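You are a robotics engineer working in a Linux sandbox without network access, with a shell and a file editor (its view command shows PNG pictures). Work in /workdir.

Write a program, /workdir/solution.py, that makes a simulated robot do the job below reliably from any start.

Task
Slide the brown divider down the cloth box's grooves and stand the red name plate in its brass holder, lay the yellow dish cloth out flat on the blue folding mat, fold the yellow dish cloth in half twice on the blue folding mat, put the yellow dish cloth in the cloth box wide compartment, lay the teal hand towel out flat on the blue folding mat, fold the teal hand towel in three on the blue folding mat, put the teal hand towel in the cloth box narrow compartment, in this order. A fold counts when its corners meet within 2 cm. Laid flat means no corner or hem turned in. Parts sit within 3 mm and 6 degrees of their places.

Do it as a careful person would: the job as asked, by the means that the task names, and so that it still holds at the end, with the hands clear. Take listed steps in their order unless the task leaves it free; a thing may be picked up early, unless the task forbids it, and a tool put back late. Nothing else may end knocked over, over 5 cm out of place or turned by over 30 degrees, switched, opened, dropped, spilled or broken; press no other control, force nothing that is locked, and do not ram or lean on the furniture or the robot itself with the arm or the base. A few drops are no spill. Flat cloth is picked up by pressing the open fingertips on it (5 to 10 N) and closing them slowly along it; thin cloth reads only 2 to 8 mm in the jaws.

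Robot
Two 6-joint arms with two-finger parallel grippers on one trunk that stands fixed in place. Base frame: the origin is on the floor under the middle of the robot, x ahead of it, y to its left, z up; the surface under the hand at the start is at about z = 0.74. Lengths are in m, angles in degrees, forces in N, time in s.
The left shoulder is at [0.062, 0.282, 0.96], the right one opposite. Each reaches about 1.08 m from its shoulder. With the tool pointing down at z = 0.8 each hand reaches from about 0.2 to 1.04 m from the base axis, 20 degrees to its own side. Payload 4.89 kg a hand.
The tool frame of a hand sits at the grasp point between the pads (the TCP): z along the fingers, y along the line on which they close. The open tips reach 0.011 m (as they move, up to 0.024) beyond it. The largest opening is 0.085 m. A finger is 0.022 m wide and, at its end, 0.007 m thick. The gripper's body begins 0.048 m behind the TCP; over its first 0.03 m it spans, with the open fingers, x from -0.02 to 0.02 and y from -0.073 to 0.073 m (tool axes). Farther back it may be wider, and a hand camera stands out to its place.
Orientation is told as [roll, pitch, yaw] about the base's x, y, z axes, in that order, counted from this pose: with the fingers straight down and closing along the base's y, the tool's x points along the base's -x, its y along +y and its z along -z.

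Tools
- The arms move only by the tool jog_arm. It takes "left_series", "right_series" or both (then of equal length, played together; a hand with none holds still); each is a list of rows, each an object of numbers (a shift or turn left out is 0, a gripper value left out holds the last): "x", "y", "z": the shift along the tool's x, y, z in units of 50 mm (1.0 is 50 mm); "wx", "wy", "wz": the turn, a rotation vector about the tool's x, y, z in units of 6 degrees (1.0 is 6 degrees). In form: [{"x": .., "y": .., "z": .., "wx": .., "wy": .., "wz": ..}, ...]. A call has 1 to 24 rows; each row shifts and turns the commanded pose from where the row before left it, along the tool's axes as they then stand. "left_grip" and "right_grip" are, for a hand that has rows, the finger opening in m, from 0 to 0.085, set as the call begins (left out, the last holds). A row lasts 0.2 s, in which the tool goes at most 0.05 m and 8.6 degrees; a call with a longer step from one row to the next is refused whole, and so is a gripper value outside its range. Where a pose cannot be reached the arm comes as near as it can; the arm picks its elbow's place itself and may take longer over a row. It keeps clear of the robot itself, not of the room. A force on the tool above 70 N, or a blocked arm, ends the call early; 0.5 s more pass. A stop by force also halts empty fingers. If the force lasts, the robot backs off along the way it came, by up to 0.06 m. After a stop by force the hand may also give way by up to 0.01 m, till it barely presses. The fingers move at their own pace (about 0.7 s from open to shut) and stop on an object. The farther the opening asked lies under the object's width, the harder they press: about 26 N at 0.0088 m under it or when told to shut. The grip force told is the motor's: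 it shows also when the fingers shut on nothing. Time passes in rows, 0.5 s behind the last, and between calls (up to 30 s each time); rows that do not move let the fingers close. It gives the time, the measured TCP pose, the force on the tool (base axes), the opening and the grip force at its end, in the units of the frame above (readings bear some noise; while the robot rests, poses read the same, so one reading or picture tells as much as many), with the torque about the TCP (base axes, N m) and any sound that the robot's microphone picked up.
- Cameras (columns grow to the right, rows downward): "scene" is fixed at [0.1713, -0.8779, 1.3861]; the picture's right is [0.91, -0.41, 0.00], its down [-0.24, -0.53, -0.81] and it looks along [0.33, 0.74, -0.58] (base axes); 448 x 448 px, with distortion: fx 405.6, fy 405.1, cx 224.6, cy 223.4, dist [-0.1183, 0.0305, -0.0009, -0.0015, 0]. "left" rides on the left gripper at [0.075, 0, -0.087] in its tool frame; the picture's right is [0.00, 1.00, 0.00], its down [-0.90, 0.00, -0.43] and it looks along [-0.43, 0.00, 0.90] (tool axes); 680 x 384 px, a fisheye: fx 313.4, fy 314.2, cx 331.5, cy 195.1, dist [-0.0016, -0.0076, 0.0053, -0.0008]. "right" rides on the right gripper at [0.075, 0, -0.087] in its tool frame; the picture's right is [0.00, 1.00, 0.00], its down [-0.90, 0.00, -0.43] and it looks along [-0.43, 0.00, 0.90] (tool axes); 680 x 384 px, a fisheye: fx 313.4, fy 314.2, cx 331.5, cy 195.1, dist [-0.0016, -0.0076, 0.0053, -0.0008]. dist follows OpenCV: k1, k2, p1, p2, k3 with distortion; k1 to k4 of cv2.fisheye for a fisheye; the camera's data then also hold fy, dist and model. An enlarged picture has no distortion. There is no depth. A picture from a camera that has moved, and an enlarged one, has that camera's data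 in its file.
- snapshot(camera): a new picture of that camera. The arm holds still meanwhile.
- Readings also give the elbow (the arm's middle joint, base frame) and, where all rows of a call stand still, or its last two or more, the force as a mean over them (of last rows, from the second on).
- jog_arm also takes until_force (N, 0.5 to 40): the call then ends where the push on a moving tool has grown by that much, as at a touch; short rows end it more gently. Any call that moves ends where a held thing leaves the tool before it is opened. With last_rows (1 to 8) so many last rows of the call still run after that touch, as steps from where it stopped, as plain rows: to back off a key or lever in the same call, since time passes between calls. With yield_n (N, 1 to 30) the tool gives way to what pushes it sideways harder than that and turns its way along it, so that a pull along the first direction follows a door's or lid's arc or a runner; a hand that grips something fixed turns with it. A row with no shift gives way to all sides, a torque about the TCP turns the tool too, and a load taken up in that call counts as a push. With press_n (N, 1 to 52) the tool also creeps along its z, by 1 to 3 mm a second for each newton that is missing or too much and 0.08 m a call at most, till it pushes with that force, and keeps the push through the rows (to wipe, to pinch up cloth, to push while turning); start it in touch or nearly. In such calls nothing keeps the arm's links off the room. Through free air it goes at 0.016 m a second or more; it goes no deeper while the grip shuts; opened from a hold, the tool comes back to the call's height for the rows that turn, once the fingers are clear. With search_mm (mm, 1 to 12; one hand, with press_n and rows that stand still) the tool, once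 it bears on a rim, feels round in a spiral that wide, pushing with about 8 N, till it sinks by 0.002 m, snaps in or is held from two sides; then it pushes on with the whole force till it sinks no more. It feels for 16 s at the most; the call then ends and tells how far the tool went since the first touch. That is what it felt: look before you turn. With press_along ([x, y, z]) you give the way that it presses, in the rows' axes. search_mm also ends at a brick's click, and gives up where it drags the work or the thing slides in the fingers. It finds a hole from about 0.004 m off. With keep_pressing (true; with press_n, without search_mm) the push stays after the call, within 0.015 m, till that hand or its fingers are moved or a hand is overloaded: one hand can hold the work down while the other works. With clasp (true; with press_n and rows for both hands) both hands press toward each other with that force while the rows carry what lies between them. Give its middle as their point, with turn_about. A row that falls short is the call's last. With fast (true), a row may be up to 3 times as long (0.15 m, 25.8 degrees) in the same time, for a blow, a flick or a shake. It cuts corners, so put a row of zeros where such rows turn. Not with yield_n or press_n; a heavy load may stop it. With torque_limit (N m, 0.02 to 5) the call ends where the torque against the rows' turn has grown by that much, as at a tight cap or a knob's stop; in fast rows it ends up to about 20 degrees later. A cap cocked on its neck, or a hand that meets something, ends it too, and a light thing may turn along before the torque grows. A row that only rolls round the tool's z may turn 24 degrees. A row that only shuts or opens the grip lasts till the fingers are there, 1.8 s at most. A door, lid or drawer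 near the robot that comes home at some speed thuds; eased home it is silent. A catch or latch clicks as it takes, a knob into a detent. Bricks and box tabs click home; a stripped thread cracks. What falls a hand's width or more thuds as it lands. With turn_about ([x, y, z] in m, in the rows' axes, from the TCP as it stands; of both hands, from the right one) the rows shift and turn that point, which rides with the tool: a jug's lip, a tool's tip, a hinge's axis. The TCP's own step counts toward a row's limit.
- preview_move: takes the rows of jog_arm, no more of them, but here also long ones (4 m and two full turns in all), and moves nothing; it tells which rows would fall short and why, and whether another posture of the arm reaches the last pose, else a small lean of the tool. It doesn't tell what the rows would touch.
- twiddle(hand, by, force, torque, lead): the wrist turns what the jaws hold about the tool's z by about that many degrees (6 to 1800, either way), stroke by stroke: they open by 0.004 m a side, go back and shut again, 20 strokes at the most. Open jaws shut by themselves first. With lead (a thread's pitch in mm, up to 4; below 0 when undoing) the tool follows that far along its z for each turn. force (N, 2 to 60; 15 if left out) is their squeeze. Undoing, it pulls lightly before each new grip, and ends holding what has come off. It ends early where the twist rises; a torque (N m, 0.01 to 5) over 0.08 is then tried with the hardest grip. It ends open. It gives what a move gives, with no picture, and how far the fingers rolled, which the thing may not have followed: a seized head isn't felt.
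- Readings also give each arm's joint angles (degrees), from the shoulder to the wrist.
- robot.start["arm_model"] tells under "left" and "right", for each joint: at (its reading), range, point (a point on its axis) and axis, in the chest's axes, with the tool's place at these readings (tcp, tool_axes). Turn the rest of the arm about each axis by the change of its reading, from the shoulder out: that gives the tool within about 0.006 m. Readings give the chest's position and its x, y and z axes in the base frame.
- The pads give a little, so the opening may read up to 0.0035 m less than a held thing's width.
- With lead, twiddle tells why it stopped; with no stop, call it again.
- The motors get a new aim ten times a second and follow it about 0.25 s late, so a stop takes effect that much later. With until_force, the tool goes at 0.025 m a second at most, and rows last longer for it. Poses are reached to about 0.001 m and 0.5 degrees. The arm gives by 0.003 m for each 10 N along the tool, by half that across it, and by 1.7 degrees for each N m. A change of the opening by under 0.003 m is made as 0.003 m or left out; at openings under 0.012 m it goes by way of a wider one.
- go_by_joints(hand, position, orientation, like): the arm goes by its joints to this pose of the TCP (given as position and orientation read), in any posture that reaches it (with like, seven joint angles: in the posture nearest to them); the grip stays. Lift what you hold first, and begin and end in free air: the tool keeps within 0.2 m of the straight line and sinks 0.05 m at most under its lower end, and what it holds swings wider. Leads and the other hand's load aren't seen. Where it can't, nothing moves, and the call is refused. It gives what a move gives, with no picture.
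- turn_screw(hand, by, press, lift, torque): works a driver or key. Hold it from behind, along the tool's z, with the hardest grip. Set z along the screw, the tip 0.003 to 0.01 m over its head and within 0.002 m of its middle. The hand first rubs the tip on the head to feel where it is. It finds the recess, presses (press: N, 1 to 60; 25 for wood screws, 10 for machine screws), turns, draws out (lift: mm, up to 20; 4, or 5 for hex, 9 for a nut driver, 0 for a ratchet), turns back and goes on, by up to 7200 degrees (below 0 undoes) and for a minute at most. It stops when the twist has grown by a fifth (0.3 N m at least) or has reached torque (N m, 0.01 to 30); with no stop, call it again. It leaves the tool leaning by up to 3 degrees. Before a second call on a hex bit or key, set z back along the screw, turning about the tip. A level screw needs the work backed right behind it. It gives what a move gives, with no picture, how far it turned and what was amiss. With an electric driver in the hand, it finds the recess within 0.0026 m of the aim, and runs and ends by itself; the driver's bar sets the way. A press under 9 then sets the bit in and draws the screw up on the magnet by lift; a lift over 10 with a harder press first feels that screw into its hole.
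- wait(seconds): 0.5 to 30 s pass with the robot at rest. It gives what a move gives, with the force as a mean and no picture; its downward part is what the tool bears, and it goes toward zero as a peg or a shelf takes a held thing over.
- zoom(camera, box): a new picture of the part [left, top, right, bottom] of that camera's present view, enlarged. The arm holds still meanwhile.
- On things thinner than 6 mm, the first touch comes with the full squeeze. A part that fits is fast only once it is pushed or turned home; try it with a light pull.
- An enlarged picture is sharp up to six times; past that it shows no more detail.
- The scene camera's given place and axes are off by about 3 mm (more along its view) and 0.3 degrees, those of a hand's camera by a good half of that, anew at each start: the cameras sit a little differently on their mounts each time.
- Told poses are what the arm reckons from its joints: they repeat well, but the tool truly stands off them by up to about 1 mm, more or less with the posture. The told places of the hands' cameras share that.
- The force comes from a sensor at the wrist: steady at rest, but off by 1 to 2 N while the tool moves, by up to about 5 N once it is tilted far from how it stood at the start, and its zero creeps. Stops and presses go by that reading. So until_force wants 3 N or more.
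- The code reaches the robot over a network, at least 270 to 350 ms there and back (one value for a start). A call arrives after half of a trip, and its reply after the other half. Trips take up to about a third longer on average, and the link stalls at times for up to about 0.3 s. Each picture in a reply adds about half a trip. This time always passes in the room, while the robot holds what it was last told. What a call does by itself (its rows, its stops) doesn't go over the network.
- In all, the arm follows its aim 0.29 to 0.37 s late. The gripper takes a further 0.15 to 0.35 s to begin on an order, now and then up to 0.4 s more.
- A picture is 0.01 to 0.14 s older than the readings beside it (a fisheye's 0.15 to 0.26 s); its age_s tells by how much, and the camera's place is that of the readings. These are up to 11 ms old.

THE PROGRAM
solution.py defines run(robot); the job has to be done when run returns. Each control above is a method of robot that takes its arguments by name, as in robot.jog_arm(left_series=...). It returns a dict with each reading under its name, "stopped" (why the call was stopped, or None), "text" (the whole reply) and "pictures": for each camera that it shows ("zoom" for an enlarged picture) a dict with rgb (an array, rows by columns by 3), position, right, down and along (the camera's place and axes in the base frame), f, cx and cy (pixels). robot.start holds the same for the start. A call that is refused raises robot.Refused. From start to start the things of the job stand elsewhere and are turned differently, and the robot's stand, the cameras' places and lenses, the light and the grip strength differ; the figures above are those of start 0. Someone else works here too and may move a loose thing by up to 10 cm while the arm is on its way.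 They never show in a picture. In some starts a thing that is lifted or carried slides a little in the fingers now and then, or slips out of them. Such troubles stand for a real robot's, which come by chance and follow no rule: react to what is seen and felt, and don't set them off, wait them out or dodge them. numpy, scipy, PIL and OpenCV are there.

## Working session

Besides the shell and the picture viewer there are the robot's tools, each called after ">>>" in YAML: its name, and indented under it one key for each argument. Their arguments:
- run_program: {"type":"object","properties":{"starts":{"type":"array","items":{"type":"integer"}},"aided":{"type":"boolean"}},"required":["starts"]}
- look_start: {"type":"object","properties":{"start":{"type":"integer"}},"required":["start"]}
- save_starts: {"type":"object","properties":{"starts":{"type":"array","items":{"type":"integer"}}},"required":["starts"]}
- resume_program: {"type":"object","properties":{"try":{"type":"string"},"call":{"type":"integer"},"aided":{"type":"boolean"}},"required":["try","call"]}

Start 0 reads:
clock: 0.0
left_position: [0.5776, 0.2947, 1.0001]
left_orientation: [0.0, -0.1, 0.1]
left_ft_force: [0.0, 0.0, 0.0]
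left_ft_torque: [0.0, 0.0, 0.0]
left_opening: 0.0851
left_grasp_force: 0.0
left_joint angles: [-1.0, 6.6, 0.0, 104.3, 111.0, 90.0, -0.9]
left_elbow: [0.1089, 0.4139, 1.3819]
right_position: [0.5595, -0.2821, 1.0015]
right_orientation: [0.0, -0.1, 0.1]
right_ft_force: [0.0, 0.0, 0.0]
right_ft_torque: [0.0, 0.0, 0.0]
right_opening: 0.0851
right_grasp_force: 0.0
right_joint angles: [0.5, 4.6, 0.0, 106.3, 111.0, 90.0, 0.4]
right_elbow: [0.0942, -0.4129, 1.3839]
chest position: [-0.0, -0.0001, 0.9601]
chest axes: [[1.0, 0.0, 0.0], [0.0, 1.0, 0.0], [0.0, 0.0, 1.0]]
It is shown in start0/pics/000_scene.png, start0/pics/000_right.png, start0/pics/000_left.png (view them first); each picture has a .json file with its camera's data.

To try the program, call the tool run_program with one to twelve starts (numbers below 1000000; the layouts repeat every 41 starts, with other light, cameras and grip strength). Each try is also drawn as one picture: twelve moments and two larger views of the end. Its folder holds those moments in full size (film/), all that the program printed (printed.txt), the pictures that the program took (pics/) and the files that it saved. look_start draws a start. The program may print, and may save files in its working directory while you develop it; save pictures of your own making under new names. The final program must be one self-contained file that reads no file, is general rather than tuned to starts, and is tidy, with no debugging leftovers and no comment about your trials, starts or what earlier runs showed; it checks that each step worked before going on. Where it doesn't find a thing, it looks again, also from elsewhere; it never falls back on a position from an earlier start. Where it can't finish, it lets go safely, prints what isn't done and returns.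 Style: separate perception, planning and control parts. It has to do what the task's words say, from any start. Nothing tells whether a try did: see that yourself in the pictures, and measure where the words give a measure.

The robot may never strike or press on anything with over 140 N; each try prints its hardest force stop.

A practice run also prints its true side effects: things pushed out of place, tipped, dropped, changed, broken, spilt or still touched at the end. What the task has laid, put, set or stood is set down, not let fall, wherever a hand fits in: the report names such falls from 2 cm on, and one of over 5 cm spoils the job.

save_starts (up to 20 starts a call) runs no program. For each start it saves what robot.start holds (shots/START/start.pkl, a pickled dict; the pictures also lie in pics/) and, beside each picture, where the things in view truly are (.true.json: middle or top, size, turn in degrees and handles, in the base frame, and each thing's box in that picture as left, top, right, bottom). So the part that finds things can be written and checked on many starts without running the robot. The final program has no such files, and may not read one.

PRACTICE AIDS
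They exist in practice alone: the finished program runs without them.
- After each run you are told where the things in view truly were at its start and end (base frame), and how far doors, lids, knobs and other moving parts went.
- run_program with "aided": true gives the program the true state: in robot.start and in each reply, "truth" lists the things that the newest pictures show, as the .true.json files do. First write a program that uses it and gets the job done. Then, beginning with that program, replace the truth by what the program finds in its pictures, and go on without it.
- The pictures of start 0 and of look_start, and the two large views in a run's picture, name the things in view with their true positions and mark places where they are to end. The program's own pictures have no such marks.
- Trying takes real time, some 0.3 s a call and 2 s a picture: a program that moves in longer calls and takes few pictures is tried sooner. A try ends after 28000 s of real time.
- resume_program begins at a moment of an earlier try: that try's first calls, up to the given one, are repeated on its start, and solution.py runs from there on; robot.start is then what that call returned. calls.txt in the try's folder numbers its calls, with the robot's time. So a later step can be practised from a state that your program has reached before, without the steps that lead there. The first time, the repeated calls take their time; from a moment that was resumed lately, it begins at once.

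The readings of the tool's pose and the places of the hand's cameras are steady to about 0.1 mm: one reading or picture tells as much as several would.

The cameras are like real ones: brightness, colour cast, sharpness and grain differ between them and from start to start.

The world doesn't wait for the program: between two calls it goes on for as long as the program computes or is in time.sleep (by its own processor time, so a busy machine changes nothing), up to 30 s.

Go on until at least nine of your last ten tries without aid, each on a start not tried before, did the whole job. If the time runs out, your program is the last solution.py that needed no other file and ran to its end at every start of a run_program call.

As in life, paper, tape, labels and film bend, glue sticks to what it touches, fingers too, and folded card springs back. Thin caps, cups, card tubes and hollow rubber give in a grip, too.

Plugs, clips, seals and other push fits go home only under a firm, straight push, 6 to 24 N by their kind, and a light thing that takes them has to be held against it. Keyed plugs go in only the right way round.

```bash
cd /workdir && ls -laR . | head -50 && cat start0/pics/*.json && nproc && free -g && python3 -c "import sys,cv2,scipy,numpy;print(sys.version,cv2.__version__,scipy.__version__,numpy.__version__)"
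```

```text
.:
total 16
drwxr-xr-x  4 agent agent 4096 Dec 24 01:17 .
drwxr-xr-x 22 root  root  4096 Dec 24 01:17 ..
drwxr-xr-x  2 agent agent 4096 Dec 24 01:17 pics
drwxr-xr-x  3 agent agent 4096 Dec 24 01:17 start0

./pics:
total 8
drwxr-xr-x 2 agent agent 4096 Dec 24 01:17 .
drwxr-xr-x 4 agent agent 4096 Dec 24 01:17 ..

./start0:
total 12
drwxr-xr-x 3 agent agent 4096 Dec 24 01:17 .
drwxr-xr-x 4 agent agent 4096 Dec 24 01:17 ..
drwxr-xr-x 2 agent agent 4096 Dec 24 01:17 pics

./start0/pics:
total 968
drwxr-xr-x 2 agent agent   4096 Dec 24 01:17 .
drwxr-xr-x 3 agent agent   4096 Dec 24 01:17 ..
-rw-r--r-- 1 agent agent    274 Jan  1  1970 000_left.json
-rw-r--r-- 1 agent agent 320587 Jan  1  1970 000_left.png
-rw-r--r-- 1 agent agent    276 Jan  1  1970 000_right.json
-rw-r--r-- 1 agent agent 371666 Jan  1  1970 000_right.png
-rw-r--r-- 1 agent agent    277 Jan  1  1970 000_scene.json
-rw-r--r-- 1 agent agent 271369 Jan  1  1970 000_scene.png
{"position": [0.5021, 0.2948, 1.0863], "right": [-0.0017, 1.0, -0.0006], "down": [0.9029, 0.0018, 0.4299], "along": [0.4299, 0.0002, -0.9029], "f": 313.4, "cx": 331.5, "cy": 195.1, "fy": 314.2, "dist": [-0.0016, -0.0076, 0.0053, -0.0008], "model": "fisheye", "age_s": 0.178}{"position": [0.4853, -0.2815, 1.0895], "right": [-0.0012, 1.0, -0.0007], "down": [0.9032, 0.0013, 0.4294], "along": [0.4294, -0.0001, -0.9032], "f": 313.4, "cx": 331.5, "cy": 195.1, "fy": 314.2, "dist": [-0.0016, -0.0076, 0.0053, -0.0008], "model": "fisheye", "age_s": 0.162}{"position": [0.1713, -0.8779, 1.3861], "right": [0.9126, -0.4089, 0.0], "down": [-0.2384, -0.532, -0.8125], "along": [0.3322, 0.7415, -0.583], "f": 405.6, "cx": 224.6, "cy": 223.4, "fy": 405.1, "dist": [-0.1183, 0.0305, -0.0009, -0.0015, 0], "model": "radial", "age_s": 0.082}2
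               total        used        free      shared  buff/cache   available
Mem:               3           0           3           0           0           3
Swap:              0           0           0
3.13.15 (main, Aug  5 2026, 12:25:43) [GCC 15.3.0] 4.12.0 1.16.1 2.3.5
```

View /workdir/start0/pics/000_scene.png

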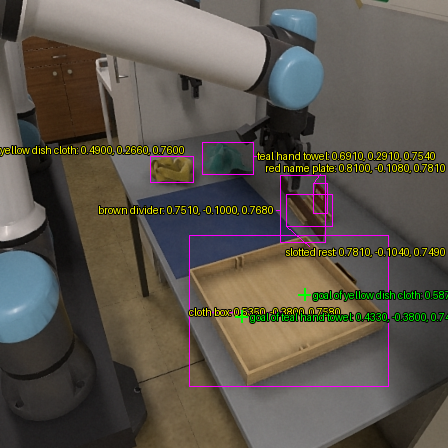

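View /workdir/start0/pics/000_right.png

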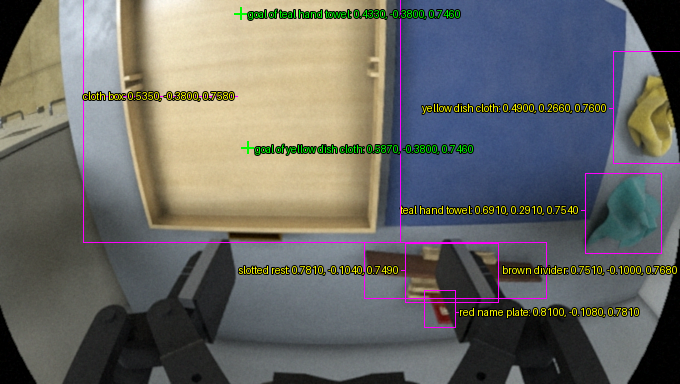

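View /workdir/start0/pics/000_left.png

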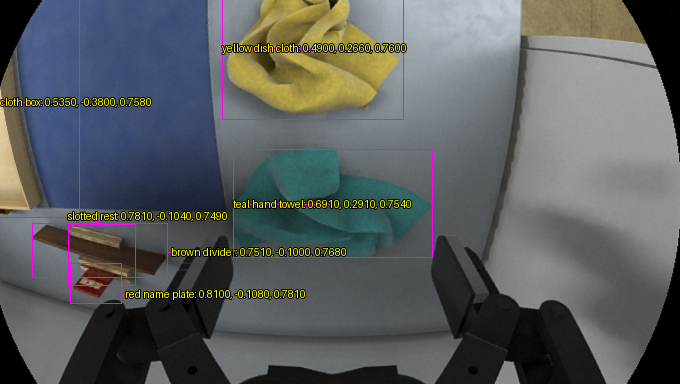

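>>> save_starts:
  starts: [0,1,2,3,4,5,6,7,8,9,10,11,12,13,14,15,16,17,18,19]

```text
shots/0: start.pkl, pics/000_scene.true.json, pics/000_right.true.json, pics/000_left.true.json
shots/1: start.pkl, pics/000_scene.true.json, pics/000_right.true.json, pics/000_left.true.json
shots/2: start.pkl, pics/000_scene.true.json, pics/000_right.true.json, pics/000_left.true.json
shots/3: start.pkl, pics/000_scene.true.json, pics/000_right.true.json, pics/000_left.true.json
shots/4: start.pkl, pics/000_scene.true.json, pics/000_right.true.json, pics/000_left.true.json
shots/5: start.pkl, pics/000_scene.true.json, pics/000_right.true.json, pics/000_left.true.json
shots/6: start.pkl, pics/000_scene.true.json, pics/000_right.true.json, pics/000_left.true.json
shots/7: start.pkl, pics/000_scene.true.json, pics/000_right.true.json, pics/000_left.true.json
shots/8: start.pkl, pics/000_scene.true.json, pics/000_right.true.json, pics/000_left.true.json
shots/9: start.pkl, pics/000_scene.true.json, pics/000_right.true.json, pics/000_left.true.json
shots/10: start.pkl, pics/000_scene.true.json, pics/000_right.true.json, pics/000_left.true.json
shots/11: start.pkl, pics/000_scene.true.json, pics/000_right.true.json, pics/000_left.true.json
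shots/12: start.pkl, pics/000_scene.true.json, pics/000_right.true.json, pics/000_left.true.json
shots/13: start.pkl, pics/000_scene.true.json, pics/000_right.true.json, pics/000_left.true.json
shots/14: start.pkl, pics/000_scene.true.json, pics/000_right.true.json, pics/000_left.true.json
shots/15: start.pkl, pics/000_scene.true.json, pics/000_right.true.json, pics/000_left.true.json
shots/16: start.pkl, pics/000_scene.true.json, pics/000_right.true.json, pics/000_left.true.json
shots/17: start.pkl, pics/000_scene.true.json, pics/000_right.true.json, pics/000_left.true.json
shots/18: start.pkl, pics/000_scene.true.json, pics/000_right.true.json, pics/000_left.true.json
shots/19: start.pkl, pics/000_scene.true.json, pics/000_right.true.json, pics/000_left.true.json
```

>>> look_start:
  start: 1

```text
clock: 0.0
left_position: [0.551, 0.1018, 1.0668]
left_orientation: [0.0, 0.0, 0.0]
left_ft_force: [0.0, 0.0, 0.0]
left_ft_torque: [0.0, 0.0, 0.0]
left_opening: 0.0851
left_grasp_force: 0.0
left_joint angles: [19.7, 11.3, 0.0, 88.6, 100.0, 90.0, 19.7]
left_elbow: [0.1361, 0.3851, 1.377]
right_position: [0.5179, -0.3033, 1.0445]
right_orientation: [0.0, 0.0, 0.0]
right_ft_force: [0.0, 0.0, 0.0]
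right_ft_torque: [0.0, 0.0, 0.0]
right_opening: 0.0851
right_grasp_force: 0.0
right_joint angles: [-2.1, -3.6, 0.0, 108.0, 104.4, 90.0, -2.2]
right_elbow: [0.034, -0.4119, 1.384]
chest position: [0.0001, 0.0001, 0.9601]
chest axes: [[1.0, 0.0, 0.0], [0.0, 1.0, 0.0], [0.0, 0.0, 1.0]]
pictures: runs/002_start1/pics/000_scene.png, runs/002_start1/pics/000_right.png, runs/002_start1/pics/000_left.png
```

```bash
cd /workdir && cat shots/0/pics/000_scene.true.json; echo; cat shots/1/pics/000_scene.true.json; echo; python3 -c "
import pickle
d=pickle.load(open('shots/0/start.pkl','rb'))
for k,v in d.items():
    if k=='pictures':
        for c,p in v.items(): print(c,{a:(b if a!='rgb' else b.shape) for a,b in p.items()})
    else: print(k,repr(v))
"
```

```text
{"time_s": 0.0, "things": [{"name": "brown divider", "centre": [0.751, -0.1, 0.768], "size": [0.282, 0.006, 0.045], "yaw": -98.0, "tilt": 0, "foot_top_z": [0.746, 0.791], "box": [280, 175, 325, 242]}, {"name": "red name plate", "centre": [0.81, -0.108, 0.781], "size": [0.06, 0.006, 0.07], "yaw": -98.0, "tilt": 0, "foot_top_z": [0.746, 0.816], "box": [313, 183, 327, 213]}, {"name": "yellow dish cloth", "centre": [0.49, 0.266, 0.76], "corners": [[0.421, 0.26, 0.764], [0.522, 0.184, 0.746], [0.564, 0.331, 0.743], [0.505, 0.369, 0.741]], "top_z": 0.797, "own_corners": [[0.451, 0.293, 0.741], [0.48, 0.198, 0.747], [0.558, 0.242, 0.741], [0.505, 0.369, 0.741]], "lies_open": 0.23, "box": [150, 156, 193, 182]}, {"name": "blue folding mat", "top": [0.52, -0.03, 0.742], "size": [0.37, 0.35], "yaw": -90.0}, {"name": "cloth box wide compartment", "top": [0.587, -0.38, 0.746], "size": [0.28, 0.179], "yaw": -90.0}, {"name": "teal hand towel", "centre": [0.691, 0.291, 0.754], "corners": [[0.627, 0.211, 0.741], [0.752, 0.17, 0.747],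 [0.734, 0.39, 0.741], [0.685, 0.426, 0.741]], "top_z": 0.788, "own_corners": [[0.685, 0.426, 0.741], [0.767, 0.296, 0.741], [0.752, 0.17, 0.747], [0.609, 0.3, 0.741]], "lies_open": 0.43, "box": [202, 142, 253, 174]}, {"name": "cloth box narrow compartment", "top": [0.433, -0.38, 0.746], "size": [0.28, 0.113], "yaw": -90.0}, {"name": "cloth box", "centre": [0.535, -0.38, 0.758], "size": [0.296, 0.327, 0.036], "yaw": -90.0, "tilt": 0, "foot_top_z": [0.74, 0.776], "box": [189, 235, 388, 386]}, {"name": "slotted rest", "centre": [0.781, -0.104, 0.749], "size": [0.12, 0.09, 0.018], "yaw": -98.0, "tilt": 0, "foot_top_z": [0.74, 0.758], "box": [286, 194, 332, 226]}]}
{"time_s": 0.0, "things": [{"name": "brown divider", "centre": [0.774, -0.19, 0.768], "size": [0.282, 0.006, 0.045], "yaw": -85.0, "tilt": 0, "foot_top_z": [0.746, 0.791], "box": [272, 173, 367, 230]}, {"name": "red name plate", "centre": [0.833, -0.185, 0.781], "size": [0.06, 0.006, 0.07], "yaw": -85.0, "tilt": 0, "foot_top_z": [0.746, 0.816], "box": [318, 171, 342, 200]}, {"name": "yellow dish cloth", "centre": [0.484, 0.157, 0.757], "corners": [[0.416, 0.144, 0.759], [0.49, 0.088, 0.748], [0.577, 0.164, 0.751], [0.481, 0.259, 0.741]], "top_z": 0.789, "own_corners": [[0.466, 0.166, 0.741], [0.444, 0.1, 0.743], [0.569, 0.157, 0.741], [0.481, 0.259, 0.741]], "lies_open": 0.23, "box": [116, 174, 171, 211]}, {"name": "blue folding mat", "top": [0.52, -0.13, 0.742], "size": [0.37, 0.35], "yaw": -90.0}, {"name": "cloth box wide compartment", "top": [0.587, -0.48, 0.746], "size": [0.28, 0.179], "yaw": -90.0}, {"name": "teal hand towel", "centre": [0.7, 0.173, 0.756], "corners": [[0.601, 0.127, 0.742], [0.754, 0.06, 0.753], [0.756, 0.226, 0.745], [0.677, 0.269, 0.764]], "top_z": 0.786, "own_corners": [[0.721, 0.269, 0.759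], [0.763, 0.196, 0.741], [0.786, 0.088, 0.741], [0.601, 0.127, 0.742]], "lies_open": 0.38, "box": [176, 145, 243, 186]}, {"name": "cloth box narrow compartment", "top": [0.433, -0.48, 0.746], "size": [0.28, 0.113], "yaw": -90.0}, {"name": "cloth box", "centre": [0.535, -0.48, 0.758], "size": [0.296, 0.327, 0.036], "yaw": -90.0, "tilt": 0, "foot_top_z": [0.74, 0.776], "box": [240, 238, 458, 422]}, {"name": "slotted rest", "centre": [0.804, -0.187, 0.749], "size": [0.12, 0.09, 0.018], "yaw": -85.0, "tilt": 0, "foot_top_z": [0.74, 0.758], "box": [293, 185, 351, 221]}]}
stopped None
text 'clock: 0.0\nleft_position: [0.5776, 0.2947, 1.0001]\nleft_orientation: [0.0, -0.1, 0.1]\nleft_ft_force: [0.0, 0.0, 0.0]\nleft_ft_torque: [0.0, 0.0, 0.0]\nleft_opening: 0.0851\nleft_grasp_force: 0.0\nleft_joint angles: [-1.0, 6.6, 0.0, 104.3, 111.0, 90.0, -0.9]\nleft_elbow: [0.1089, 0.4139, 1.3819]\nright_position: [0.5595, -0.2821, 1.0015]\nright_orientation: [0.0, -0.1, 0.1]\nright_ft_force: [0.0, 0.0, 0.0]\nright_ft_torque: [0.0, 0.0, 0.0]\nright_opening: 0.0851\nright_grasp_force: 0.0\nright_joint angles: [0.5, 4.6, 0.0, 106.3, 111.0, 90.0, 0.4]\nright_elbow: [0.0942, -0.4129, 1.3839]\nchest position: [-0.0, -0.0001, 0.9601]\nchest axes: [[1.0, 0.0, 0.0], [0.0, 1.0, 0.0], [0.0, 0.0, 1.0]]'
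clock 0.0
left_position [0.5776, 0.2947, 1.0001]
left_orientation [0.0, -0.1, 0.1]
left_ft_force [0.0, 0.0, 0.0]
left_ft_torque [0.0, 0.0, 0.0]
left_opening 0.0851
left_grasp_force 0.0
left_joint angles [-1.0, 6.6, 0.0, 104.3, 111.0, 90.0, -0.9]
left_elbow [0.1089, 0.4139, 1.3819]
right_position [0.5595, -0.2821, 1.0015]
right_orientation [0.0, -0.1, 0.1]
right_ft_force [0.0, 0.0, 0.0]
right_ft_torque [0.0, 0.0, 0.0]
right_opening 0.0851
right_grasp_force 0.0
right_joint angles [0.5, 4.6, 0.0, 106.3, 111.0, 90.0, 0.4]
right_elbow [0.0942, -0.4129, 1.3839]
chest position [-0.0, -0.0001, 0.9601]
chest axes [[1.0, 0.0, 0.0], [0.0, 1.0, 0.0], [0.0, 0.0, 1.0]]
scene {'position': array([ 0.1713, -0.8779,  1.3861]), 'right': array([ 0.9126, -0.4089,  0.    ]), 'down': array([-0.2384, -0.532 , -0.8125]), 'along': array([ 0.3322,  0.7415, -0.583 ]), 'f': 405.6, 'cx': 224.6, 'cy': 223.4, 'fy': 405.1, 'dist': array([-0.1183,  0.0305, -0.0009, -0.0015,  0.    ]), 'model': 'radial', 'age_s': 0.082, 'rgb': (448, 448, 3)}
right {'position': array([ 0.4853, -0.2815,  1.0895]), 'right': array([-1.2e-03,  1.0e+00, -7.0e-04]), 'down': array([0.9032, 0.0013, 0.4294]), 'along': array([ 4.294e-01, -1.000e-04, -9.032e-01]), 'f': 313.4, 'cx': 331.5, 'cy': 195.1, 'fy': 314.2, 'dist': array([-0.0016, -0.0076,  0.0053, -0.0008]), 'model': 'fisheye', 'age_s': 0.162, 'rgb': (384, 680, 3)}
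left {'position': array([0.5021, 0.2948, 1.0863]), 'right': array([-1.7e-03,  1.0e+00, -6.0e-04]), 'down': array([0.9029, 0.0018, 0.4299]), 'along': array([ 4.299e-01,  2.000e-04, -9.029e-01]), 'f': 313.4, 'cx': 331.5, 'cy': 195.1, 'fy': 314.2, 'dist': array([-0.0016, -0.0076,  0.0053, -0.0008]), 'model': 'fisheye', 'age_s': 0.178, 'rgb': (384, 680, 3)}
arm_model {'left': {'at': [-0.98, 6.6, 0.0, 104.33, 111.0, 89.99, -0.88], 'range': [[-170.0, 170.0], [-95.0, 112.0], [0.0, 0.0], [2.0, 164.0], [-66.0, 273.0], [-170.0, 170.0], [-175.0, 175.0]], 'point': [[0.06, 0.42, 0.0], [0.0624, 0.282, 0.0], [0.0624, 0.282, 0.0], [0.109, 0.4138, 0.4222], [0.475, 0.4201, 0.2822], [0.4772, 0.2931, 0.2822], [0.5773, 0.2948, 0.1823]], 'axis': [[0.0, 0.0, -1.0], [-0.0171, 0.9999, 0.0], [0.0, 0.0, 0.0], [-0.0171, 0.9999, 0.0], [0.0171, -0.9999, 0.0], [0.9999, 0.0171, 0.0012], [-0.0012, 0.0001, 1.0]], 'slides': [False, False, False, False, False, False, False], 'tcp': [0.5775, 0.2948, 0.0402], 'tool_axes': [[-1.0, -0.0017, -0.0012], [-0.0017, 1.0, -0.0001], [0.0012, -0.0001, -1.0]]}, 'right': {'at': [0.47, 4.63, 0.0, 106.34, 111.02, 90.02, 0.41], 'range': [[-170.0, 170.0], [-95.0, 112.0], [0.0, 0.0], [2.0, 164.0], [-66.0, 273.0], [-170.0, 170.0], [-175.0, 175.0]], 'point': [[0.06, -0.42, 0.0], [0.0589, -0.282, 0.0], [0.0589, -0.282, 0.0], [0.0943, -0.4127, 0.4236], [0.4603, -0.4097, 0.2833], [0.4592, -0.2827, 0.2833], [0.5593, -0.2819, 0.1834]], 'axis': [[0.0, 0.0, 1.0], [-0.0083, 1.0, 0.0], [0.0, 0.0, 0.0], [-0.0083, 1.0, 0.0], [0.0083, -1.0, 0.0], [-1.0, -0.0083, -0.001], [0.001, -0.0004, -1.0]], 'slides': [False, False, False, False, False, False, False], 'tcp': [0.5595, -0.282, 0.0414], 'tool_axes': [[-1.0, -0.0012, -0.001], [-0.0012, 1.0, -0.0004], [0.001, -0.0004, -1.0]]}}
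```

View /workdir/runs/002_start1/pics/000_scene.png

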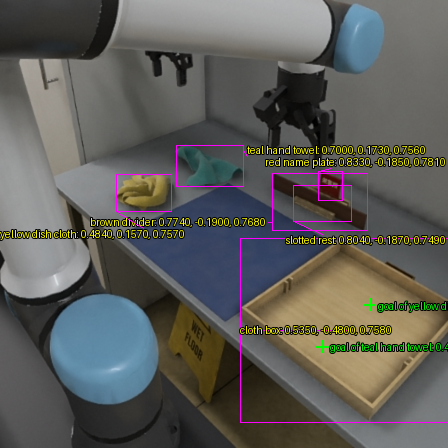

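>>> save_starts:
  starts: [20,21,22,23,24,25,26,27,28,29,30,31,32,33,34,35,36,37,38,39]

```text
shots/20: start.pkl, pics/000_scene.true.json, pics/000_right.true.json, pics/000_left.true.json
shots/21: start.pkl, pics/000_scene.true.json, pics/000_right.true.json, pics/000_left.true.json
shots/22: start.pkl, pics/000_scene.true.json, pics/000_right.true.json, pics/000_left.true.json
shots/23: start.pkl, pics/000_scene.true.json, pics/000_right.true.json, pics/000_left.true.json
shots/24: start.pkl, pics/000_scene.true.json, pics/000_right.true.json, pics/000_left.true.json
shots/25: start.pkl, pics/000_scene.true.json, pics/000_right.true.json, pics/000_left.true.json
shots/26: start.pkl, pics/000_scene.true.json, pics/000_right.true.json, pics/000_left.true.json
shots/27: start.pkl, pics/000_scene.true.json, pics/000_right.true.json, pics/000_left.true.json
shots/28: start.pkl, pics/000_scene.true.json, pics/000_right.true.json, pics/000_left.true.json
shots/29: start.pkl, pics/000_scene.true.json, pics/000_right.true.json, pics/000_left.true.json
shots/30: start.pkl, pics/000_scene.true.json, pics/000_right.true.json, pics/000_left.true.json
shots/31: start.pkl, pics/000_scene.true.json, pics/000_right.true.json, pics/000_left.true.json
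shots/32: start.pkl, pics/000_scene.true.json, pics/000_right.true.json, pics/000_left.true.json
shots/33: start.pkl, pics/000_scene.true.json, pics/000_right.true.json, pics/000_left.true.json
shots/34: start.pkl, pics/000_scene.true.json, pics/000_right.true.json, pics/000_left.true.json
shots/35: start.pkl, pics/000_scene.true.json, pics/000_right.true.json, pics/000_left.true.json
shots/36: start.pkl, pics/000_scene.true.json, pics/000_right.true.json, pics/000_left.true.json
shots/37: start.pkl, pics/000_scene.true.json, pics/000_right.true.json, pics/000_left.true.json
shots/38: start.pkl, pics/000_scene.true.json, pics/000_right.true.json, pics/000_left.true.json
shots/39: start.pkl, pics/000_scene.true.json, pics/000_right.true.json, pics/000_left.true.json
```

>>> save_starts:
  starts: [40,41,42]

```text
shots/40: start.pkl, pics/000_scene.true.json, pics/000_right.true.json, pics/000_left.true.json
shots/41: start.pkl, pics/000_scene.true.json, pics/000_right.true.json, pics/000_left.true.json
shots/42: start.pkl, pics/000_scene.true.json, pics/000_right.true.json, pics/000_left.true.json
```

```bash
cd /workdir && mkdir -p dev && cat > dev/tab.py <<'E'
import json,pickle,glob,numpy as np
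for s in range(43):
    T={}
    for c in ('scene','left','right'):
        for t in json.load(open(f'shots/{s}/pics/000_{c}.true.json'))['things']: T[t['name']]=t
    d=pickle.load(open(f'shots/{s}/start.pkl','rb'))
    def f(n):
        t=T.get(n)
        if not t: return 'NONE'
        return f"{t.get('centre',t.get('top'))} {t.get('size','')} {t.get('yaw','')}"
    print(s,'box',f('cloth box'),'mat',f('blue folding mat'),'div',f('brown divider'))
    print('     plate',f('red name plate'),'W',f('cloth box wide compartment'),'N',f('cloth box narrow compartment'))
    print('     Y',f('yellow dish cloth'),T['yellow dish cloth']['lies_open'] if 'yellow dish cloth' in T else '','T',f('teal hand towel'),T['teal hand towel']['lies_open'] if 'teal hand towel' in T else '', [n for n in T if n not in ('cloth box','blue folding mat','brown divider','red name plate','cloth box wide compartment','cloth box narrow compartment','yellow dish cloth','teal hand towel','slotted rest')], d['pictures']['scene']['position'], d['chest position'])
E
python3 dev/tab.py
```

```text
0 box [0.535, -0.38, 0.758] [0.296, 0.327, 0.036] -90.0 mat [0.52, -0.03, 0.742] [0.37, 0.35] -90.0 div [0.751, -0.1, 0.768] [0.282, 0.006, 0.045] -98.0
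     plate [0.81, -0.108, 0.781] [0.06, 0.006, 0.07] -98.0 W [0.587, -0.38, 0.746] [0.28, 0.179] -90.0 N [0.433, -0.38, 0.746] [0.28, 0.113] -90.0
     Y [0.49, 0.266, 0.76]   0.23 T [0.691, 0.291, 0.754]   0.43 [] [ 0.1713 -0.8779  1.3861] [-0.0, -0.0001, 0.9601]
1 box [0.535, -0.48, 0.758] [0.296, 0.327, 0.036] -90.0 mat [0.52, -0.13, 0.742] [0.37, 0.35] -90.0 div [0.774, -0.19, 0.768] [0.282, 0.006, 0.045] -85.0
     plate [0.833, -0.185, 0.781] [0.06, 0.006, 0.07] -85.0 W [0.587, -0.48, 0.746] [0.28, 0.179] -90.0 N [0.433, -0.48, 0.746] [0.28, 0.113] -90.0
     Y [0.484, 0.157, 0.757]   0.23 T [0.7, 0.173, 0.756]   0.38 [] [-0.0777 -0.7724  1.4361] [0.0001, 0.0001, 0.9601]
2 box [0.685, -0.43, 0.758] [0.296, 0.327, 0.036] -90.0 mat [0.67, -0.08, 0.742] [0.37, 0.35] -90.0 div [0.935, -0.202, 0.768] [0.282, 0.006, 0.045] -84.0
     plate [0.994, -0.196, 0.781] [0.06, 0.006, 0.07] -84.0 W [0.738, -0.43, 0.746] [0.28, 0.179] -90.0 N [0.584, -0.43, 0.746] [0.28, 0.113] -90.0
     Y [0.603, 0.25, 0.759]   0.21 T [0.812, 0.205, 0.752]   0.44 [] [ 0.6387 -0.2576  1.8835] [-0.0, -0.0001, 0.9602]
3 box [0.635, -0.48, 0.758] [0.296, 0.327, 0.036] -90.0 mat [0.62, -0.13, 0.742] [0.37, 0.35] -90.0 div [0.828, -0.113, 0.768] [0.282, 0.006, 0.045] -93.0
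     plate [0.888, -0.116, 0.781] [0.06, 0.006, 0.07] -93.0 W [0.687, -0.48, 0.746] [0.28, 0.179] -90.0 N [0.533, -0.48, 0.746] [0.28, 0.113] -90.0
     Y [0.572, 0.214, 0.756]   0.29 T [0.795, 0.177, 0.755]   0.36 [] [ 0.7902 -0.7522  1.6759] [-0.0001, 0.0001, 0.9601]
4 box [0.585, -0.38, 0.758] [0.296, 0.327, 0.036] -90.0 mat [0.57, -0.03, 0.742] [0.37, 0.35] -90.0 div [0.798, -0.131, 0.768] [0.282, 0.006, 0.045] -82.0
     plate [0.857, -0.123, 0.781] [0.06, 0.006, 0.07] -82.0 W [0.637, -0.38, 0.746] [0.28, 0.179] -90.0 N [0.483, -0.38, 0.746] [0.28, 0.113] -90.0
     Y [0.527, 0.236, 0.76]   0.21 T [0.749, 0.27, 0.755]   0.41 [] [-0.2416  0.8518  2.0824] [0.0, 0.0, 0.96]
5 box [0.685, -0.33, 0.758] [0.296, 0.327, 0.036] -90.0 mat [0.67, 0.02, 0.742] [0.37, 0.35] -90.0 div [0.912, -0.01, 0.768] [0.282, 0.006, 0.045] -105.0
     plate [0.97, -0.026, 0.781] [0.06, 0.006, 0.07] -105.0 W [0.738, -0.33, 0.746] [0.28, 0.179] -90.0 N [0.584, -0.33, 0.746] [0.28, 0.113] -90.0
     Y [0.588, 0.305, 0.759]   0.23 T [0.805, 0.332, 0.752]   0.4 [] [ 0.1958 -1.0866  1.5676] [0.0, 0.0001, 0.9599]
6 box [0.535, -0.33, 0.758] [0.296, 0.327, 0.036] -90.0 mat [0.52, 0.02, 0.742] [0.37, 0.35] -90.0 div [0.74, 0.042, 0.768] [0.282, 0.006, 0.045] -84.0
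     plate [0.799, 0.048, 0.781] [0.06, 0.006, 0.07] -84.0 W [0.587, -0.33, 0.746] [0.28, 0.179] -90.0 N [0.433, -0.33, 0.746] [0.28, 0.113] -90.0
     Y [0.456, 0.366, 0.758]   0.28 T [0.69, 0.371, 0.754]   0.39 [] [-0.0103  0.9471  1.5636] [0.0, 0.0, 0.9602]
7 box [0.535, -0.43, 0.758] [0.296, 0.327, 0.036] -90.0 mat [0.52, -0.08, 0.742] [0.37, 0.35] -90.0 div [0.764, -0.137, 0.768] [0.282, 0.006, 0.045] -82.0
     plate [0.823, -0.129, 0.781] [0.06, 0.006, 0.07] -82.0 W [0.587, -0.43, 0.746] [0.28, 0.179] -90.0 N [0.433, -0.43, 0.746] [0.28, 0.113] -90.0
     Y [0.465, 0.197, 0.76]   0.25 T [0.685, 0.207, 0.754]   0.45 [] [ 0.2655 -0.9689  1.3768] [0.0001, -0.0001, 0.9599]
8 box [0.535, -0.33, 0.758] [0.296, 0.327, 0.036] -90.0 mat [0.52, 0.02, 0.742] [0.37, 0.35] -90.0 div [0.778, -0.01, 0.768] [0.282, 0.006, 0.045] -101.0
     plate [0.836, -0.022, 0.781] [0.06, 0.006, 0.07] -101.0 W [0.587, -0.33, 0.746] [0.28, 0.179] -90.0 N [0.433, -0.33, 0.746] [0.28, 0.113] -90.0
     Y [0.464, 0.339, 0.758]   0.26 T [0.724, 0.315, 0.751]   0.48 [] [ 0.1761 -0.7869  1.38  ] [0.0, -0.0, 0.9601]
9 box [0.585, -0.28, 0.758] [0.296, 0.327, 0.036] -90.0 mat [0.57, 0.07, 0.742] [0.37, 0.35] -90.0 div [0.821, 0.02, 0.768] [0.282, 0.006, 0.045] -111.0
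     plate [0.877, -0.001, 0.781] [0.06, 0.006, 0.07] -111.0 W [0.637, -0.28, 0.746] [0.28, 0.179] -90.0 N [0.483, -0.28, 0.746] [0.28, 0.113] -90.0
     Y [0.506, 0.377, 0.757]   0.25 T [0.691, 0.378, 0.751]   0.46 [] [ 0.1209 -0.631   1.4605] [-0.0002, 0.0001, 0.9601]
10 box [0.635, -0.48, 0.758] [0.296, 0.327, 0.036] -90.0 mat [0.62, -0.13, 0.742] [0.37, 0.35] -90.0 div [0.89, -0.24, 0.768] [0.282, 0.006, 0.045] -78.0
     plate [0.948, -0.227, 0.781] [0.06, 0.006, 0.07] -78.0 W [0.688, -0.48, 0.746] [0.28, 0.179] -90.0 N [0.534, -0.48, 0.746] [0.28, 0.113] -90.0
     Y [0.542, 0.169, 0.758]   0.27 T [0.755, 0.181, 0.753]   0.43 [] [ 0.4446 -1.015   1.424 ] [0.0, 0.0, 0.9598]
11 box [0.535, -0.43, 0.758] [0.296, 0.327, 0.036] -90.0 mat [0.52, -0.08, 0.742] [0.37, 0.35] -90.0 div [0.748, -0.207, 0.768] [0.282, 0.006, 0.045] -78.0
     plate [0.806, -0.194, 0.781] [0.06, 0.006, 0.07] -78.0 W [0.588, -0.43, 0.746] [0.28, 0.179] -90.0 N [0.434, -0.43, 0.746] [0.28, 0.113] -90.0
     Y [0.46, 0.256, 0.76]   0.24 T [0.665, 0.227, 0.752]   0.51 [] [0.2371 0.3886 1.6731] [0.0001, -0.0, 0.9601]
12 box [0.585, -0.48, 0.758] [0.296, 0.327, 0.036] -90.0 mat [0.57, -0.13, 0.742] [0.37, 0.35] -90.0 div [0.808, -0.116, 0.768] [0.282, 0.006, 0.045] -100.0
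     plate [0.867, -0.126, 0.781] [0.06, 0.006, 0.07] -100.0 W [0.638, -0.48, 0.746] [0.28, 0.179] -90.0 N [0.484, -0.48, 0.746] [0.28, 0.113] -90.0
     Y [0.509, 0.216, 0.758]   0.27 T [0.75, 0.147, 0.752]   0.51 [] [ 0.0728 -0.8892  1.3953] [-0.0, -0.0, 0.9599]
13 box [0.635, -0.38, 0.758] [0.296, 0.327, 0.036] -90.0 mat [0.62, -0.03, 0.742] [0.37, 0.35] -90.0 div [0.827, -0.055, 0.768] [0.282, 0.006, 0.045] -95.0
     plate [0.887, -0.06, 0.781] [0.06, 0.006, 0.07] -95.0 W [0.687, -0.38, 0.746] [0.28, 0.179] -90.0 N [0.533, -0.38, 0.746] [0.28, 0.113] -90.0
     Y [0.575, 0.342, 0.758]   0.26 T [0.752, 0.273, 0.752]   0.52 [] [ 0.1166 -0.7379  1.4284] [-0.0, -0.0001, 0.9601]
14 box [0.585, -0.33, 0.758] [0.296, 0.327, 0.036] -90.0 mat [0.57, 0.02, 0.742] [0.37, 0.35] -90.0 div [0.807, -0.002, 0.768] [0.282, 0.006, 0.045] -88.0
     plate [0.867, 0.0, 0.781] [0.06, 0.006, 0.07] -88.0 W [0.637, -0.33, 0.746] [0.28, 0.179] -90.0 N [0.483, -0.33, 0.746] [0.28, 0.113] -90.0
     Y [0.498, 0.352, 0.758]   0.26 T [0.74, 0.325, 0.754]   0.35 ['broom cupboard door'] [ 0.317  -0.7422  1.5068] [0.0, 0.0, 0.96]
15 box [0.685, -0.33, 0.758] [0.296, 0.327, 0.036] -90.0 mat [0.67, 0.02, 0.742] [0.37, 0.35] -90.0 div [0.897, -0.043, 0.768] [0.282, 0.006, 0.045] -99.0
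     plate [0.956, -0.053, 0.781] [0.06, 0.006, 0.07] -99.0 W [0.737, -0.33, 0.746] [0.28, 0.179] -90.0 N [0.583, -0.33, 0.746] [0.28, 0.113] -90.0
     Y [0.604, 0.373, 0.759]   0.27 T [0.825, 0.358, 0.754]   0.42 [] [ 0.4595 -0.8189  1.4191] [-0.0, 0.0001, 0.9599]
16 box [0.585, -0.38, 0.758] [0.296, 0.327, 0.036] -90.0 mat [0.57, -0.03, 0.742] [0.37, 0.35] -90.0 div [0.796, -0.121, 0.768] [0.282, 0.006, 0.045] -85.0
     plate [0.856, -0.115, 0.781] [0.06, 0.006, 0.07] -85.0 W [0.637, -0.38, 0.746] [0.28, 0.179] -90.0 N [0.483, -0.38, 0.746] [0.28, 0.113] -90.0
     Y [0.479, 0.261, 0.76]   0.25 T [0.75, 0.245, 0.751]   0.54 [] [0.1308 0.6086 1.3856] [0.0, 0.0001, 0.9599]
17 box [0.685, -0.48, 0.758] [0.296, 0.327, 0.036] -90.0 mat [0.67, -0.13, 0.742] [0.37, 0.35] -90.0 div [0.89, -0.248, 0.768] [0.282, 0.006, 0.045] -91.0
     plate [0.95, -0.248, 0.781] [0.06, 0.006, 0.07] -91.0 W [0.737, -0.48, 0.746] [0.28, 0.179] -90.0 N [0.583, -0.48, 0.746] [0.28, 0.113] -90.0
     Y [0.609, 0.177, 0.758]   0.25 T [0.86, 0.166, 0.755]   0.38 [] [ 0.9713 -0.7371  1.6458] [-0.0, 0.0001, 0.96]
18 box [0.635, -0.43, 0.758] [0.296, 0.327, 0.036] -90.0 mat [0.62, -0.08, 0.742] [0.37, 0.35] -90.0 div [0.846, -0.174, 0.768] [0.282, 0.006, 0.045] -94.0
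     plate [0.906, -0.178, 0.781] [0.06, 0.006, 0.07] -94.0 W [0.687, -0.43, 0.746] [0.28, 0.179] -90.0 N [0.533, -0.43, 0.746] [0.28, 0.113] -90.0
     Y [0.569, 0.204, 0.758]   0.23 T [0.805, 0.199, 0.751]   0.47 [] [ 0.6784 -0.7095  1.6979] [0.0001, -0.0002, 0.96]
19 box [0.585, -0.33, 0.758] [0.296, 0.327, 0.036] -90.0 mat [0.57, 0.02, 0.742] [0.37, 0.35] -90.0 div [0.815, -0.09, 0.768] [0.282, 0.006, 0.045] -91.0
     plate [0.875, -0.091, 0.781] [0.06, 0.006, 0.07] -91.0 W [0.638, -0.33, 0.746] [0.28, 0.179] -90.0 N [0.484, -0.33, 0.746] [0.28, 0.113] -90.0
     Y [0.509, 0.323, 0.761]   0.19 T [0.765, 0.322, 0.754]   0.35 [] [ 0.0382 -1.3884  1.815 ] [-0.0001, -0.0001, 0.96]
20 box [0.685, -0.33, 0.758] [0.296, 0.327, 0.036] -90.0 mat [0.67, 0.02, 0.742] [0.37, 0.35] -90.0 div [0.917, -0.104, 0.768] [0.282, 0.006, 0.045] -72.0
     plate [0.974, -0.085, 0.781] [0.06, 0.006, 0.07] -72.0 W [0.737, -0.33, 0.746] [0.28, 0.179] -90.0 N [0.583, -0.33, 0.746] [0.28, 0.113] -90.0
     Y [0.633, 0.374, 0.758]   0.26 T [0.85, 0.324, 0.752]   0.44 [] [0.0038 1.1052 1.9593] [0.0001, 0.0003, 0.96]
21 box [0.585, -0.38, 0.758] [0.296, 0.327, 0.036] -90.0 mat [0.57, -0.03, 0.742] [0.37, 0.35] -90.0 div [0.78, -0.033, 0.768] [0.282, 0.006, 0.045] -90.0
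     plate [0.84, -0.033, 0.781] [0.06, 0.006, 0.07] -90.0 W [0.637, -0.38, 0.746] [0.28, 0.179] -90.0 N [0.483, -0.38, 0.746] [0.28, 0.113] -90.0
     Y [0.522, 0.34, 0.757]   0.29 T [0.748, 0.253, 0.753]   0.46 [] [ 0.2098 -0.8076  1.446 ] [-0.0001, 0.0002, 0.9599]
22 box [0.535, -0.38, 0.758] [0.296, 0.327, 0.036] -90.0 mat [0.52, -0.03, 0.742] [0.37, 0.35] -90.0 div [0.738, -0.037, 0.768] [0.282, 0.006, 0.045] -93.0
     plate [0.798, -0.039, 0.781] [0.06, 0.006, 0.07] -93.0 W [0.587, -0.38, 0.746] [0.28, 0.179] -90.0 N [0.433, -0.38, 0.746] [0.28, 0.113] -90.0
     Y [0.486, 0.346, 0.758]   0.27 T [0.693, 0.253, 0.752]   0.48 [] [0.8029 0.4151 1.6625] [0.0001, 0.0, 0.9599]
23 box [0.635, -0.48, 0.758] [0.296, 0.327, 0.036] -90.0 mat [0.62, -0.13, 0.742] [0.37, 0.35] -90.0 div [0.85, -0.161, 0.768] [0.282, 0.006, 0.045] -82.0
     plate [0.91, -0.153, 0.781] [0.06, 0.006, 0.07] -82.0 W [0.687, -0.48, 0.746] [0.28, 0.179] -90.0 N [0.533, -0.48, 0.746] [0.28, 0.113] -90.0
     Y [0.539, 0.176, 0.76]   0.25 T [0.738, 0.227, 0.753]   0.41 [] [-0.1429 -0.9633  1.6874] [0.0, -0.0001, 0.9599]
24 box [0.535, -0.33, 0.758] [0.296, 0.327, 0.036] -90.0 mat [0.52, 0.02, 0.742] [0.37, 0.35] -90.0 div [0.75, -0.094, 0.768] [0.282, 0.006, 0.045] -95.0
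     plate [0.81, -0.099, 0.781] [0.06, 0.006, 0.07] -95.0 W [0.587, -0.33, 0.746] [0.28, 0.179] -90.0 N [0.433, -0.33, 0.746] [0.28, 0.113] -90.0
     Y [0.442, 0.357, 0.759]   0.25 T [0.655, 0.35, 0.751]   0.52 [] [ 0.21   -0.6947  1.5361] [-0.0, -0.0001, 0.96]
25 box [0.585, -0.33, 0.758] [0.296, 0.327, 0.036] -90.0 mat [0.57, 0.02, 0.742] [0.37, 0.35] -90.0 div [0.809, 0.026, 0.768] [0.282, 0.006, 0.045] -97.0
     plate [0.869, 0.019, 0.781] [0.06, 0.006, 0.07] -97.0 W [0.637, -0.33, 0.746] [0.28, 0.179] -90.0 N [0.483, -0.33, 0.746] [0.28, 0.113] -90.0
     Y [0.505, 0.371, 0.759]   0.26 T [0.731, 0.295, 0.753]   0.45 ['broom cupboard door'] [-0.0598  0.6026  1.886 ] [-0.0002, -0.0, 0.96]
26 box [0.585, -0.33, 0.758] [0.296, 0.327, 0.036] -90.0 mat [0.57, 0.02, 0.742] [0.37, 0.35] -90.0 div [0.821, -0.051, 0.768] [0.282, 0.006, 0.045] -82.0
     plate [0.88, -0.043, 0.781] [0.06, 0.006, 0.07] -82.0 W [0.637, -0.33, 0.746] [0.28, 0.179] -90.0 N [0.483, -0.33, 0.746] [0.28, 0.113] -90.0
     Y [0.486, 0.346, 0.759]   0.23 T [0.728, 0.329, 0.754]   0.42 [] [-0.3299  0.8192  2.0576] [-0.0001, 0.0001, 0.9602]
27 box [0.685, -0.33, 0.758] [0.296, 0.327, 0.036] -90.0 mat [0.67, 0.02, 0.742] [0.37, 0.35] -90.0 div [0.894, -0.041, 0.768] [0.282, 0.006, 0.045] -92.0
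     plate [0.954, -0.042, 0.781] [0.06, 0.006, 0.07] -92.0 W [0.737, -0.33, 0.746] [0.28, 0.179] -90.0 N [0.583, -0.33, 0.746] [0.28, 0.113] -90.0
     Y [0.584, 0.319, 0.762]   0.27 T [0.819, 0.32, 0.752]   0.47 [] [ 0.6167 -0.2407  1.8424] [-0.0002, -0.0001, 0.9599]
28 box [0.585, -0.43, 0.758] [0.296, 0.327, 0.036] -90.0 mat [0.57, -0.08, 0.742] [0.37, 0.35] -90.0 div [0.782, -0.088, 0.768] [0.282, 0.006, 0.045] -88.0
     plate [0.842, -0.086, 0.781] [0.06, 0.006, 0.07] -88.0 W [0.637, -0.43, 0.746] [0.28, 0.179] -90.0 N [0.483, -0.43, 0.746] [0.28, 0.113] -90.0
     Y [0.509, 0.263, 0.759]   0.26 T [0.772, 0.262, 0.754]   0.36 [] [-0.4169 -1.7453  2.1003] [0.0001, 0.0, 0.9601]
29 box [0.685, -0.43, 0.758] [0.296, 0.327, 0.036] -90.0 mat [0.67, -0.08, 0.742] [0.37, 0.35] -90.0 div [0.92, -0.174, 0.768] [0.282, 0.006, 0.045] -92.0
     plate [0.98, -0.176, 0.781] [0.06, 0.006, 0.07] -92.0 W [0.737, -0.43, 0.746] [0.28, 0.179] -90.0 N [0.583, -0.43, 0.746] [0.28, 0.113] -90.0
     Y [0.619, 0.261, 0.758]   0.27 T [0.892, 0.209, 0.753]   0.44 [] [ 0.2024 -1.1427  1.6584] [0.0, 0.0, 0.9601]
30 box [0.685, -0.43, 0.758] [0.296, 0.327, 0.036] -90.0 mat [0.67, -0.08, 0.742] [0.37, 0.35] -90.0 div [0.928, -0.149, 0.768] [0.282, 0.006, 0.045] -99.0
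     plate [0.987, -0.159, 0.781] [0.06, 0.006, 0.07] -99.0 W [0.737, -0.43, 0.746] [0.28, 0.179] -90.0 N [0.583, -0.43, 0.746] [0.28, 0.113] -90.0
     Y [0.595, 0.253, 0.759]   0.21 T [0.863, 0.221, 0.754]   0.39 [] [ 0.8665 -0.7441  1.6606] [0.0, 0.0001, 0.9598]
31 box [0.585, -0.33, 0.758] [0.296, 0.327, 0.036] -90.0 mat [0.57, 0.02, 0.742] [0.37, 0.35] -90.0 div [0.839, -0.071, 0.768] [0.282, 0.006, 0.045] -91.0
     plate [0.899, -0.072, 0.781] [0.06, 0.006, 0.07] -91.0 W [0.637, -0.33, 0.746] [0.28, 0.179] -90.0 N [0.483, -0.33, 0.746] [0.28, 0.113] -90.0
     Y [0.474, 0.348, 0.759]   0.24 T [0.697, 0.337, 0.753]   0.4 [] [ 0.0121 -1.0926  2.1472] [-0.0001, 0.0, 0.9601]
32 box [0.585, -0.43, 0.758] [0.296, 0.327, 0.036] -90.0 mat [0.57, -0.08, 0.742] [0.37, 0.35] -90.0 div [0.81, -0.123, 0.768] [0.282, 0.006, 0.045] -80.0
     plate [0.869, -0.112, 0.781] [0.06, 0.006, 0.07] -80.0 W [0.638, -0.43, 0.746] [0.28, 0.179] -90.0 N [0.484, -0.43, 0.746] [0.28, 0.113] -90.0
     Y [0.478, 0.2, 0.759]   0.2 T [0.707, 0.198, 0.753]   0.5 [] [-0.0653 -1.0494  2.2421] [0.0, -0.0, 0.96]
33 box [0.635, -0.38, 0.758] [0.296, 0.327, 0.036] -90.0 mat [0.62, -0.03, 0.742] [0.37, 0.35] -90.0 div [0.861, -0.098, 0.768] [0.282, 0.006, 0.045] -98.0
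     plate [0.92, -0.106, 0.781] [0.06, 0.006, 0.07] -98.0 W [0.687, -0.38, 0.746] [0.28, 0.179] -90.0 N [0.533, -0.38, 0.746] [0.28, 0.113] -90.0
     Y [0.569, 0.257, 0.757]   0.23 T [0.805, 0.305, 0.752]   0.39 [] [0.2567 0.6581 1.3662] [0.0001, -0.0001, 0.96]
34 box [0.535, -0.43, 0.758] [0.296, 0.327, 0.036] -90.0 mat [0.52, -0.08, 0.742] [0.37, 0.35] -90.0 div [0.789, -0.165, 0.768] [0.282, 0.006, 0.045] -68.0
     plate [0.844, -0.142, 0.781] [0.06, 0.006, 0.07] -68.0 W [0.587, -0.43, 0.746] [0.28, 0.179] -90.0 N [0.433, -0.43, 0.746] [0.28, 0.113] -90.0
     Y [0.437, 0.213, 0.758]   0.24 T [0.679, 0.189, 0.753]   0.48 [] [0.2021 0.4025 1.6501] [0.0001, -0.0002, 0.9599]
35 box [0.535, -0.38, 0.758] [0.296, 0.327, 0.036] -90.0 mat [0.52, -0.03, 0.742] [0.37, 0.35] -90.0 div [0.793, -0.173, 0.768] [0.282, 0.006, 0.045] -108.0
     plate [0.85, -0.191, 0.781] [0.06, 0.006, 0.07] -108.0 W [0.588, -0.38, 0.746] [0.28, 0.179] -90.0 N [0.434, -0.38, 0.746] [0.28, 0.113] -90.0
     Y [0.455, 0.345, 0.758]   0.26 T [0.675, 0.277, 0.752]   0.42 [] [ 0.3407 -0.8628  1.4397] [0.0, -0.0, 0.9601]
36 box [0.635, -0.48, 0.758] [0.296, 0.327, 0.036] -90.0 mat [0.62, -0.13, 0.742] [0.37, 0.35] -90.0 div [0.887, -0.209, 0.768] [0.282, 0.006, 0.045] -102.0
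     plate [0.946, -0.222, 0.781] [0.06, 0.006, 0.07] -102.0 W [0.688, -0.48, 0.746] [0.28, 0.179] -90.0 N [0.534, -0.48, 0.746] [0.28, 0.113] -90.0
     Y [0.592, 0.241, 0.759]   0.26 T [0.8, 0.16, 0.754]   0.42 [] [0.2627 0.5916 1.377 ] [-0.0, 0.0, 0.9599]
37 box [0.585, -0.43, 0.758] [0.296, 0.327, 0.036] -90.0 mat [0.57, -0.08, 0.742] [0.37, 0.35] -90.0 div [0.829, -0.148, 0.768] [0.282, 0.006, 0.045] -112.0
     plate [0.885, -0.171, 0.781] [0.06, 0.006, 0.07] -112.0 W [0.638, -0.43, 0.746] [0.28, 0.179] -90.0 N [0.484, -0.43, 0.746] [0.28, 0.113] -90.0
     Y [0.519, 0.191, 0.758]   0.28 T [0.728, 0.248, 0.752]   0.49 [] [ 0.3496 -0.9029  1.4963] [0.0, 0.0001, 0.96]
38 box [0.685, -0.38, 0.758] [0.296, 0.327, 0.036] -90.0 mat [0.67, -0.03, 0.742] [0.37, 0.35] -90.0 div [0.925, -0.118, 0.768] [0.282, 0.006, 0.045] -100.0
     plate [0.984, -0.128, 0.781] [0.06, 0.006, 0.07] -100.0 W [0.737, -0.38, 0.746] [0.28, 0.179] -90.0 N [0.583, -0.38, 0.746] [0.28, 0.113] -90.0
     Y [0.599, 0.296, 0.758]   0.25 T [0.845, 0.238, 0.755]   0.34 [] [ 0.8805 -0.6258  1.7021] [-0.0001, 0.0, 0.9598]
39 box [0.535, -0.33, 0.758] [0.296, 0.327, 0.036] -90.0 mat [0.52, 0.02, 0.742] [0.37, 0.35] -90.0 div [0.75, -0.135, 0.768] [0.282, 0.006, 0.045] -82.0
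     plate [0.81, -0.127, 0.781] [0.06, 0.006, 0.07] -82.0 W [0.587, -0.33, 0.746] [0.28, 0.179] -90.0 N [0.433, -0.33, 0.746] [0.28, 0.113] -90.0
     Y [0.45, 0.318, 0.759]   0.26 T [0.689, 0.327, 0.754]   0.41 [] [ 0.2677 -0.7828  1.4892] [0.0002, -0.0001, 0.9599]
40 box [0.685, -0.33, 0.758] [0.296, 0.327, 0.036] -90.0 mat [0.67, 0.02, 0.742] [0.37, 0.35] -90.0 div [0.885, -0.048, 0.768] [0.282, 0.006, 0.045] -89.0
     plate [0.945, -0.047, 0.781] [0.06, 0.006, 0.07] -89.0 W [0.737, -0.33, 0.746] [0.28, 0.179] -90.0 N [0.583, -0.33, 0.746] [0.28, 0.113] -90.0
     Y [0.608, 0.379, 0.756]   0.27 T [0.852, 0.316, 0.753]   0.46 [] [0.1504 0.9629 2.188 ] [-0.0001, 0.0, 0.96]
41 box [0.535, -0.38, 0.758] [0.296, 0.327, 0.036] -90.0 mat [0.52, -0.03, 0.742] [0.37, 0.35] -90.0 div [0.751, -0.1, 0.768] [0.282, 0.006, 0.045] -98.0
     plate [0.81, -0.108, 0.781] [0.06, 0.006, 0.07] -98.0 W [0.587, -0.38, 0.746] [0.28, 0.179] -90.0 N [0.433, -0.38, 0.746] [0.28, 0.113] -90.0
     Y [0.49, 0.266, 0.76]   0.23 T [0.691, 0.291, 0.754]   0.43 [] [ 0.0949 -1.0322  1.7257] [0.0, -0.0, 0.9601]
42 box [0.535, -0.48, 0.758] [0.296, 0.327, 0.036] -90.0 mat [0.52, -0.13, 0.742] [0.37, 0.35] -90.0 div [0.774, -0.19, 0.768] [0.282, 0.006, 0.045] -85.0
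     plate [0.834, -0.185, 0.781] [0.06, 0.006, 0.07] -85.0 W [0.588, -0.48, 0.746] [0.28, 0.179] -90.0 N [0.434, -0.48, 0.746] [0.28, 0.113] -90.0
     Y [0.484, 0.157, 0.757]   0.23 T [0.7, 0.173, 0.756]   0.38 [] [ 0.0605 -0.886   1.4355] [0.0001, -0.0001, 0.9599]
```

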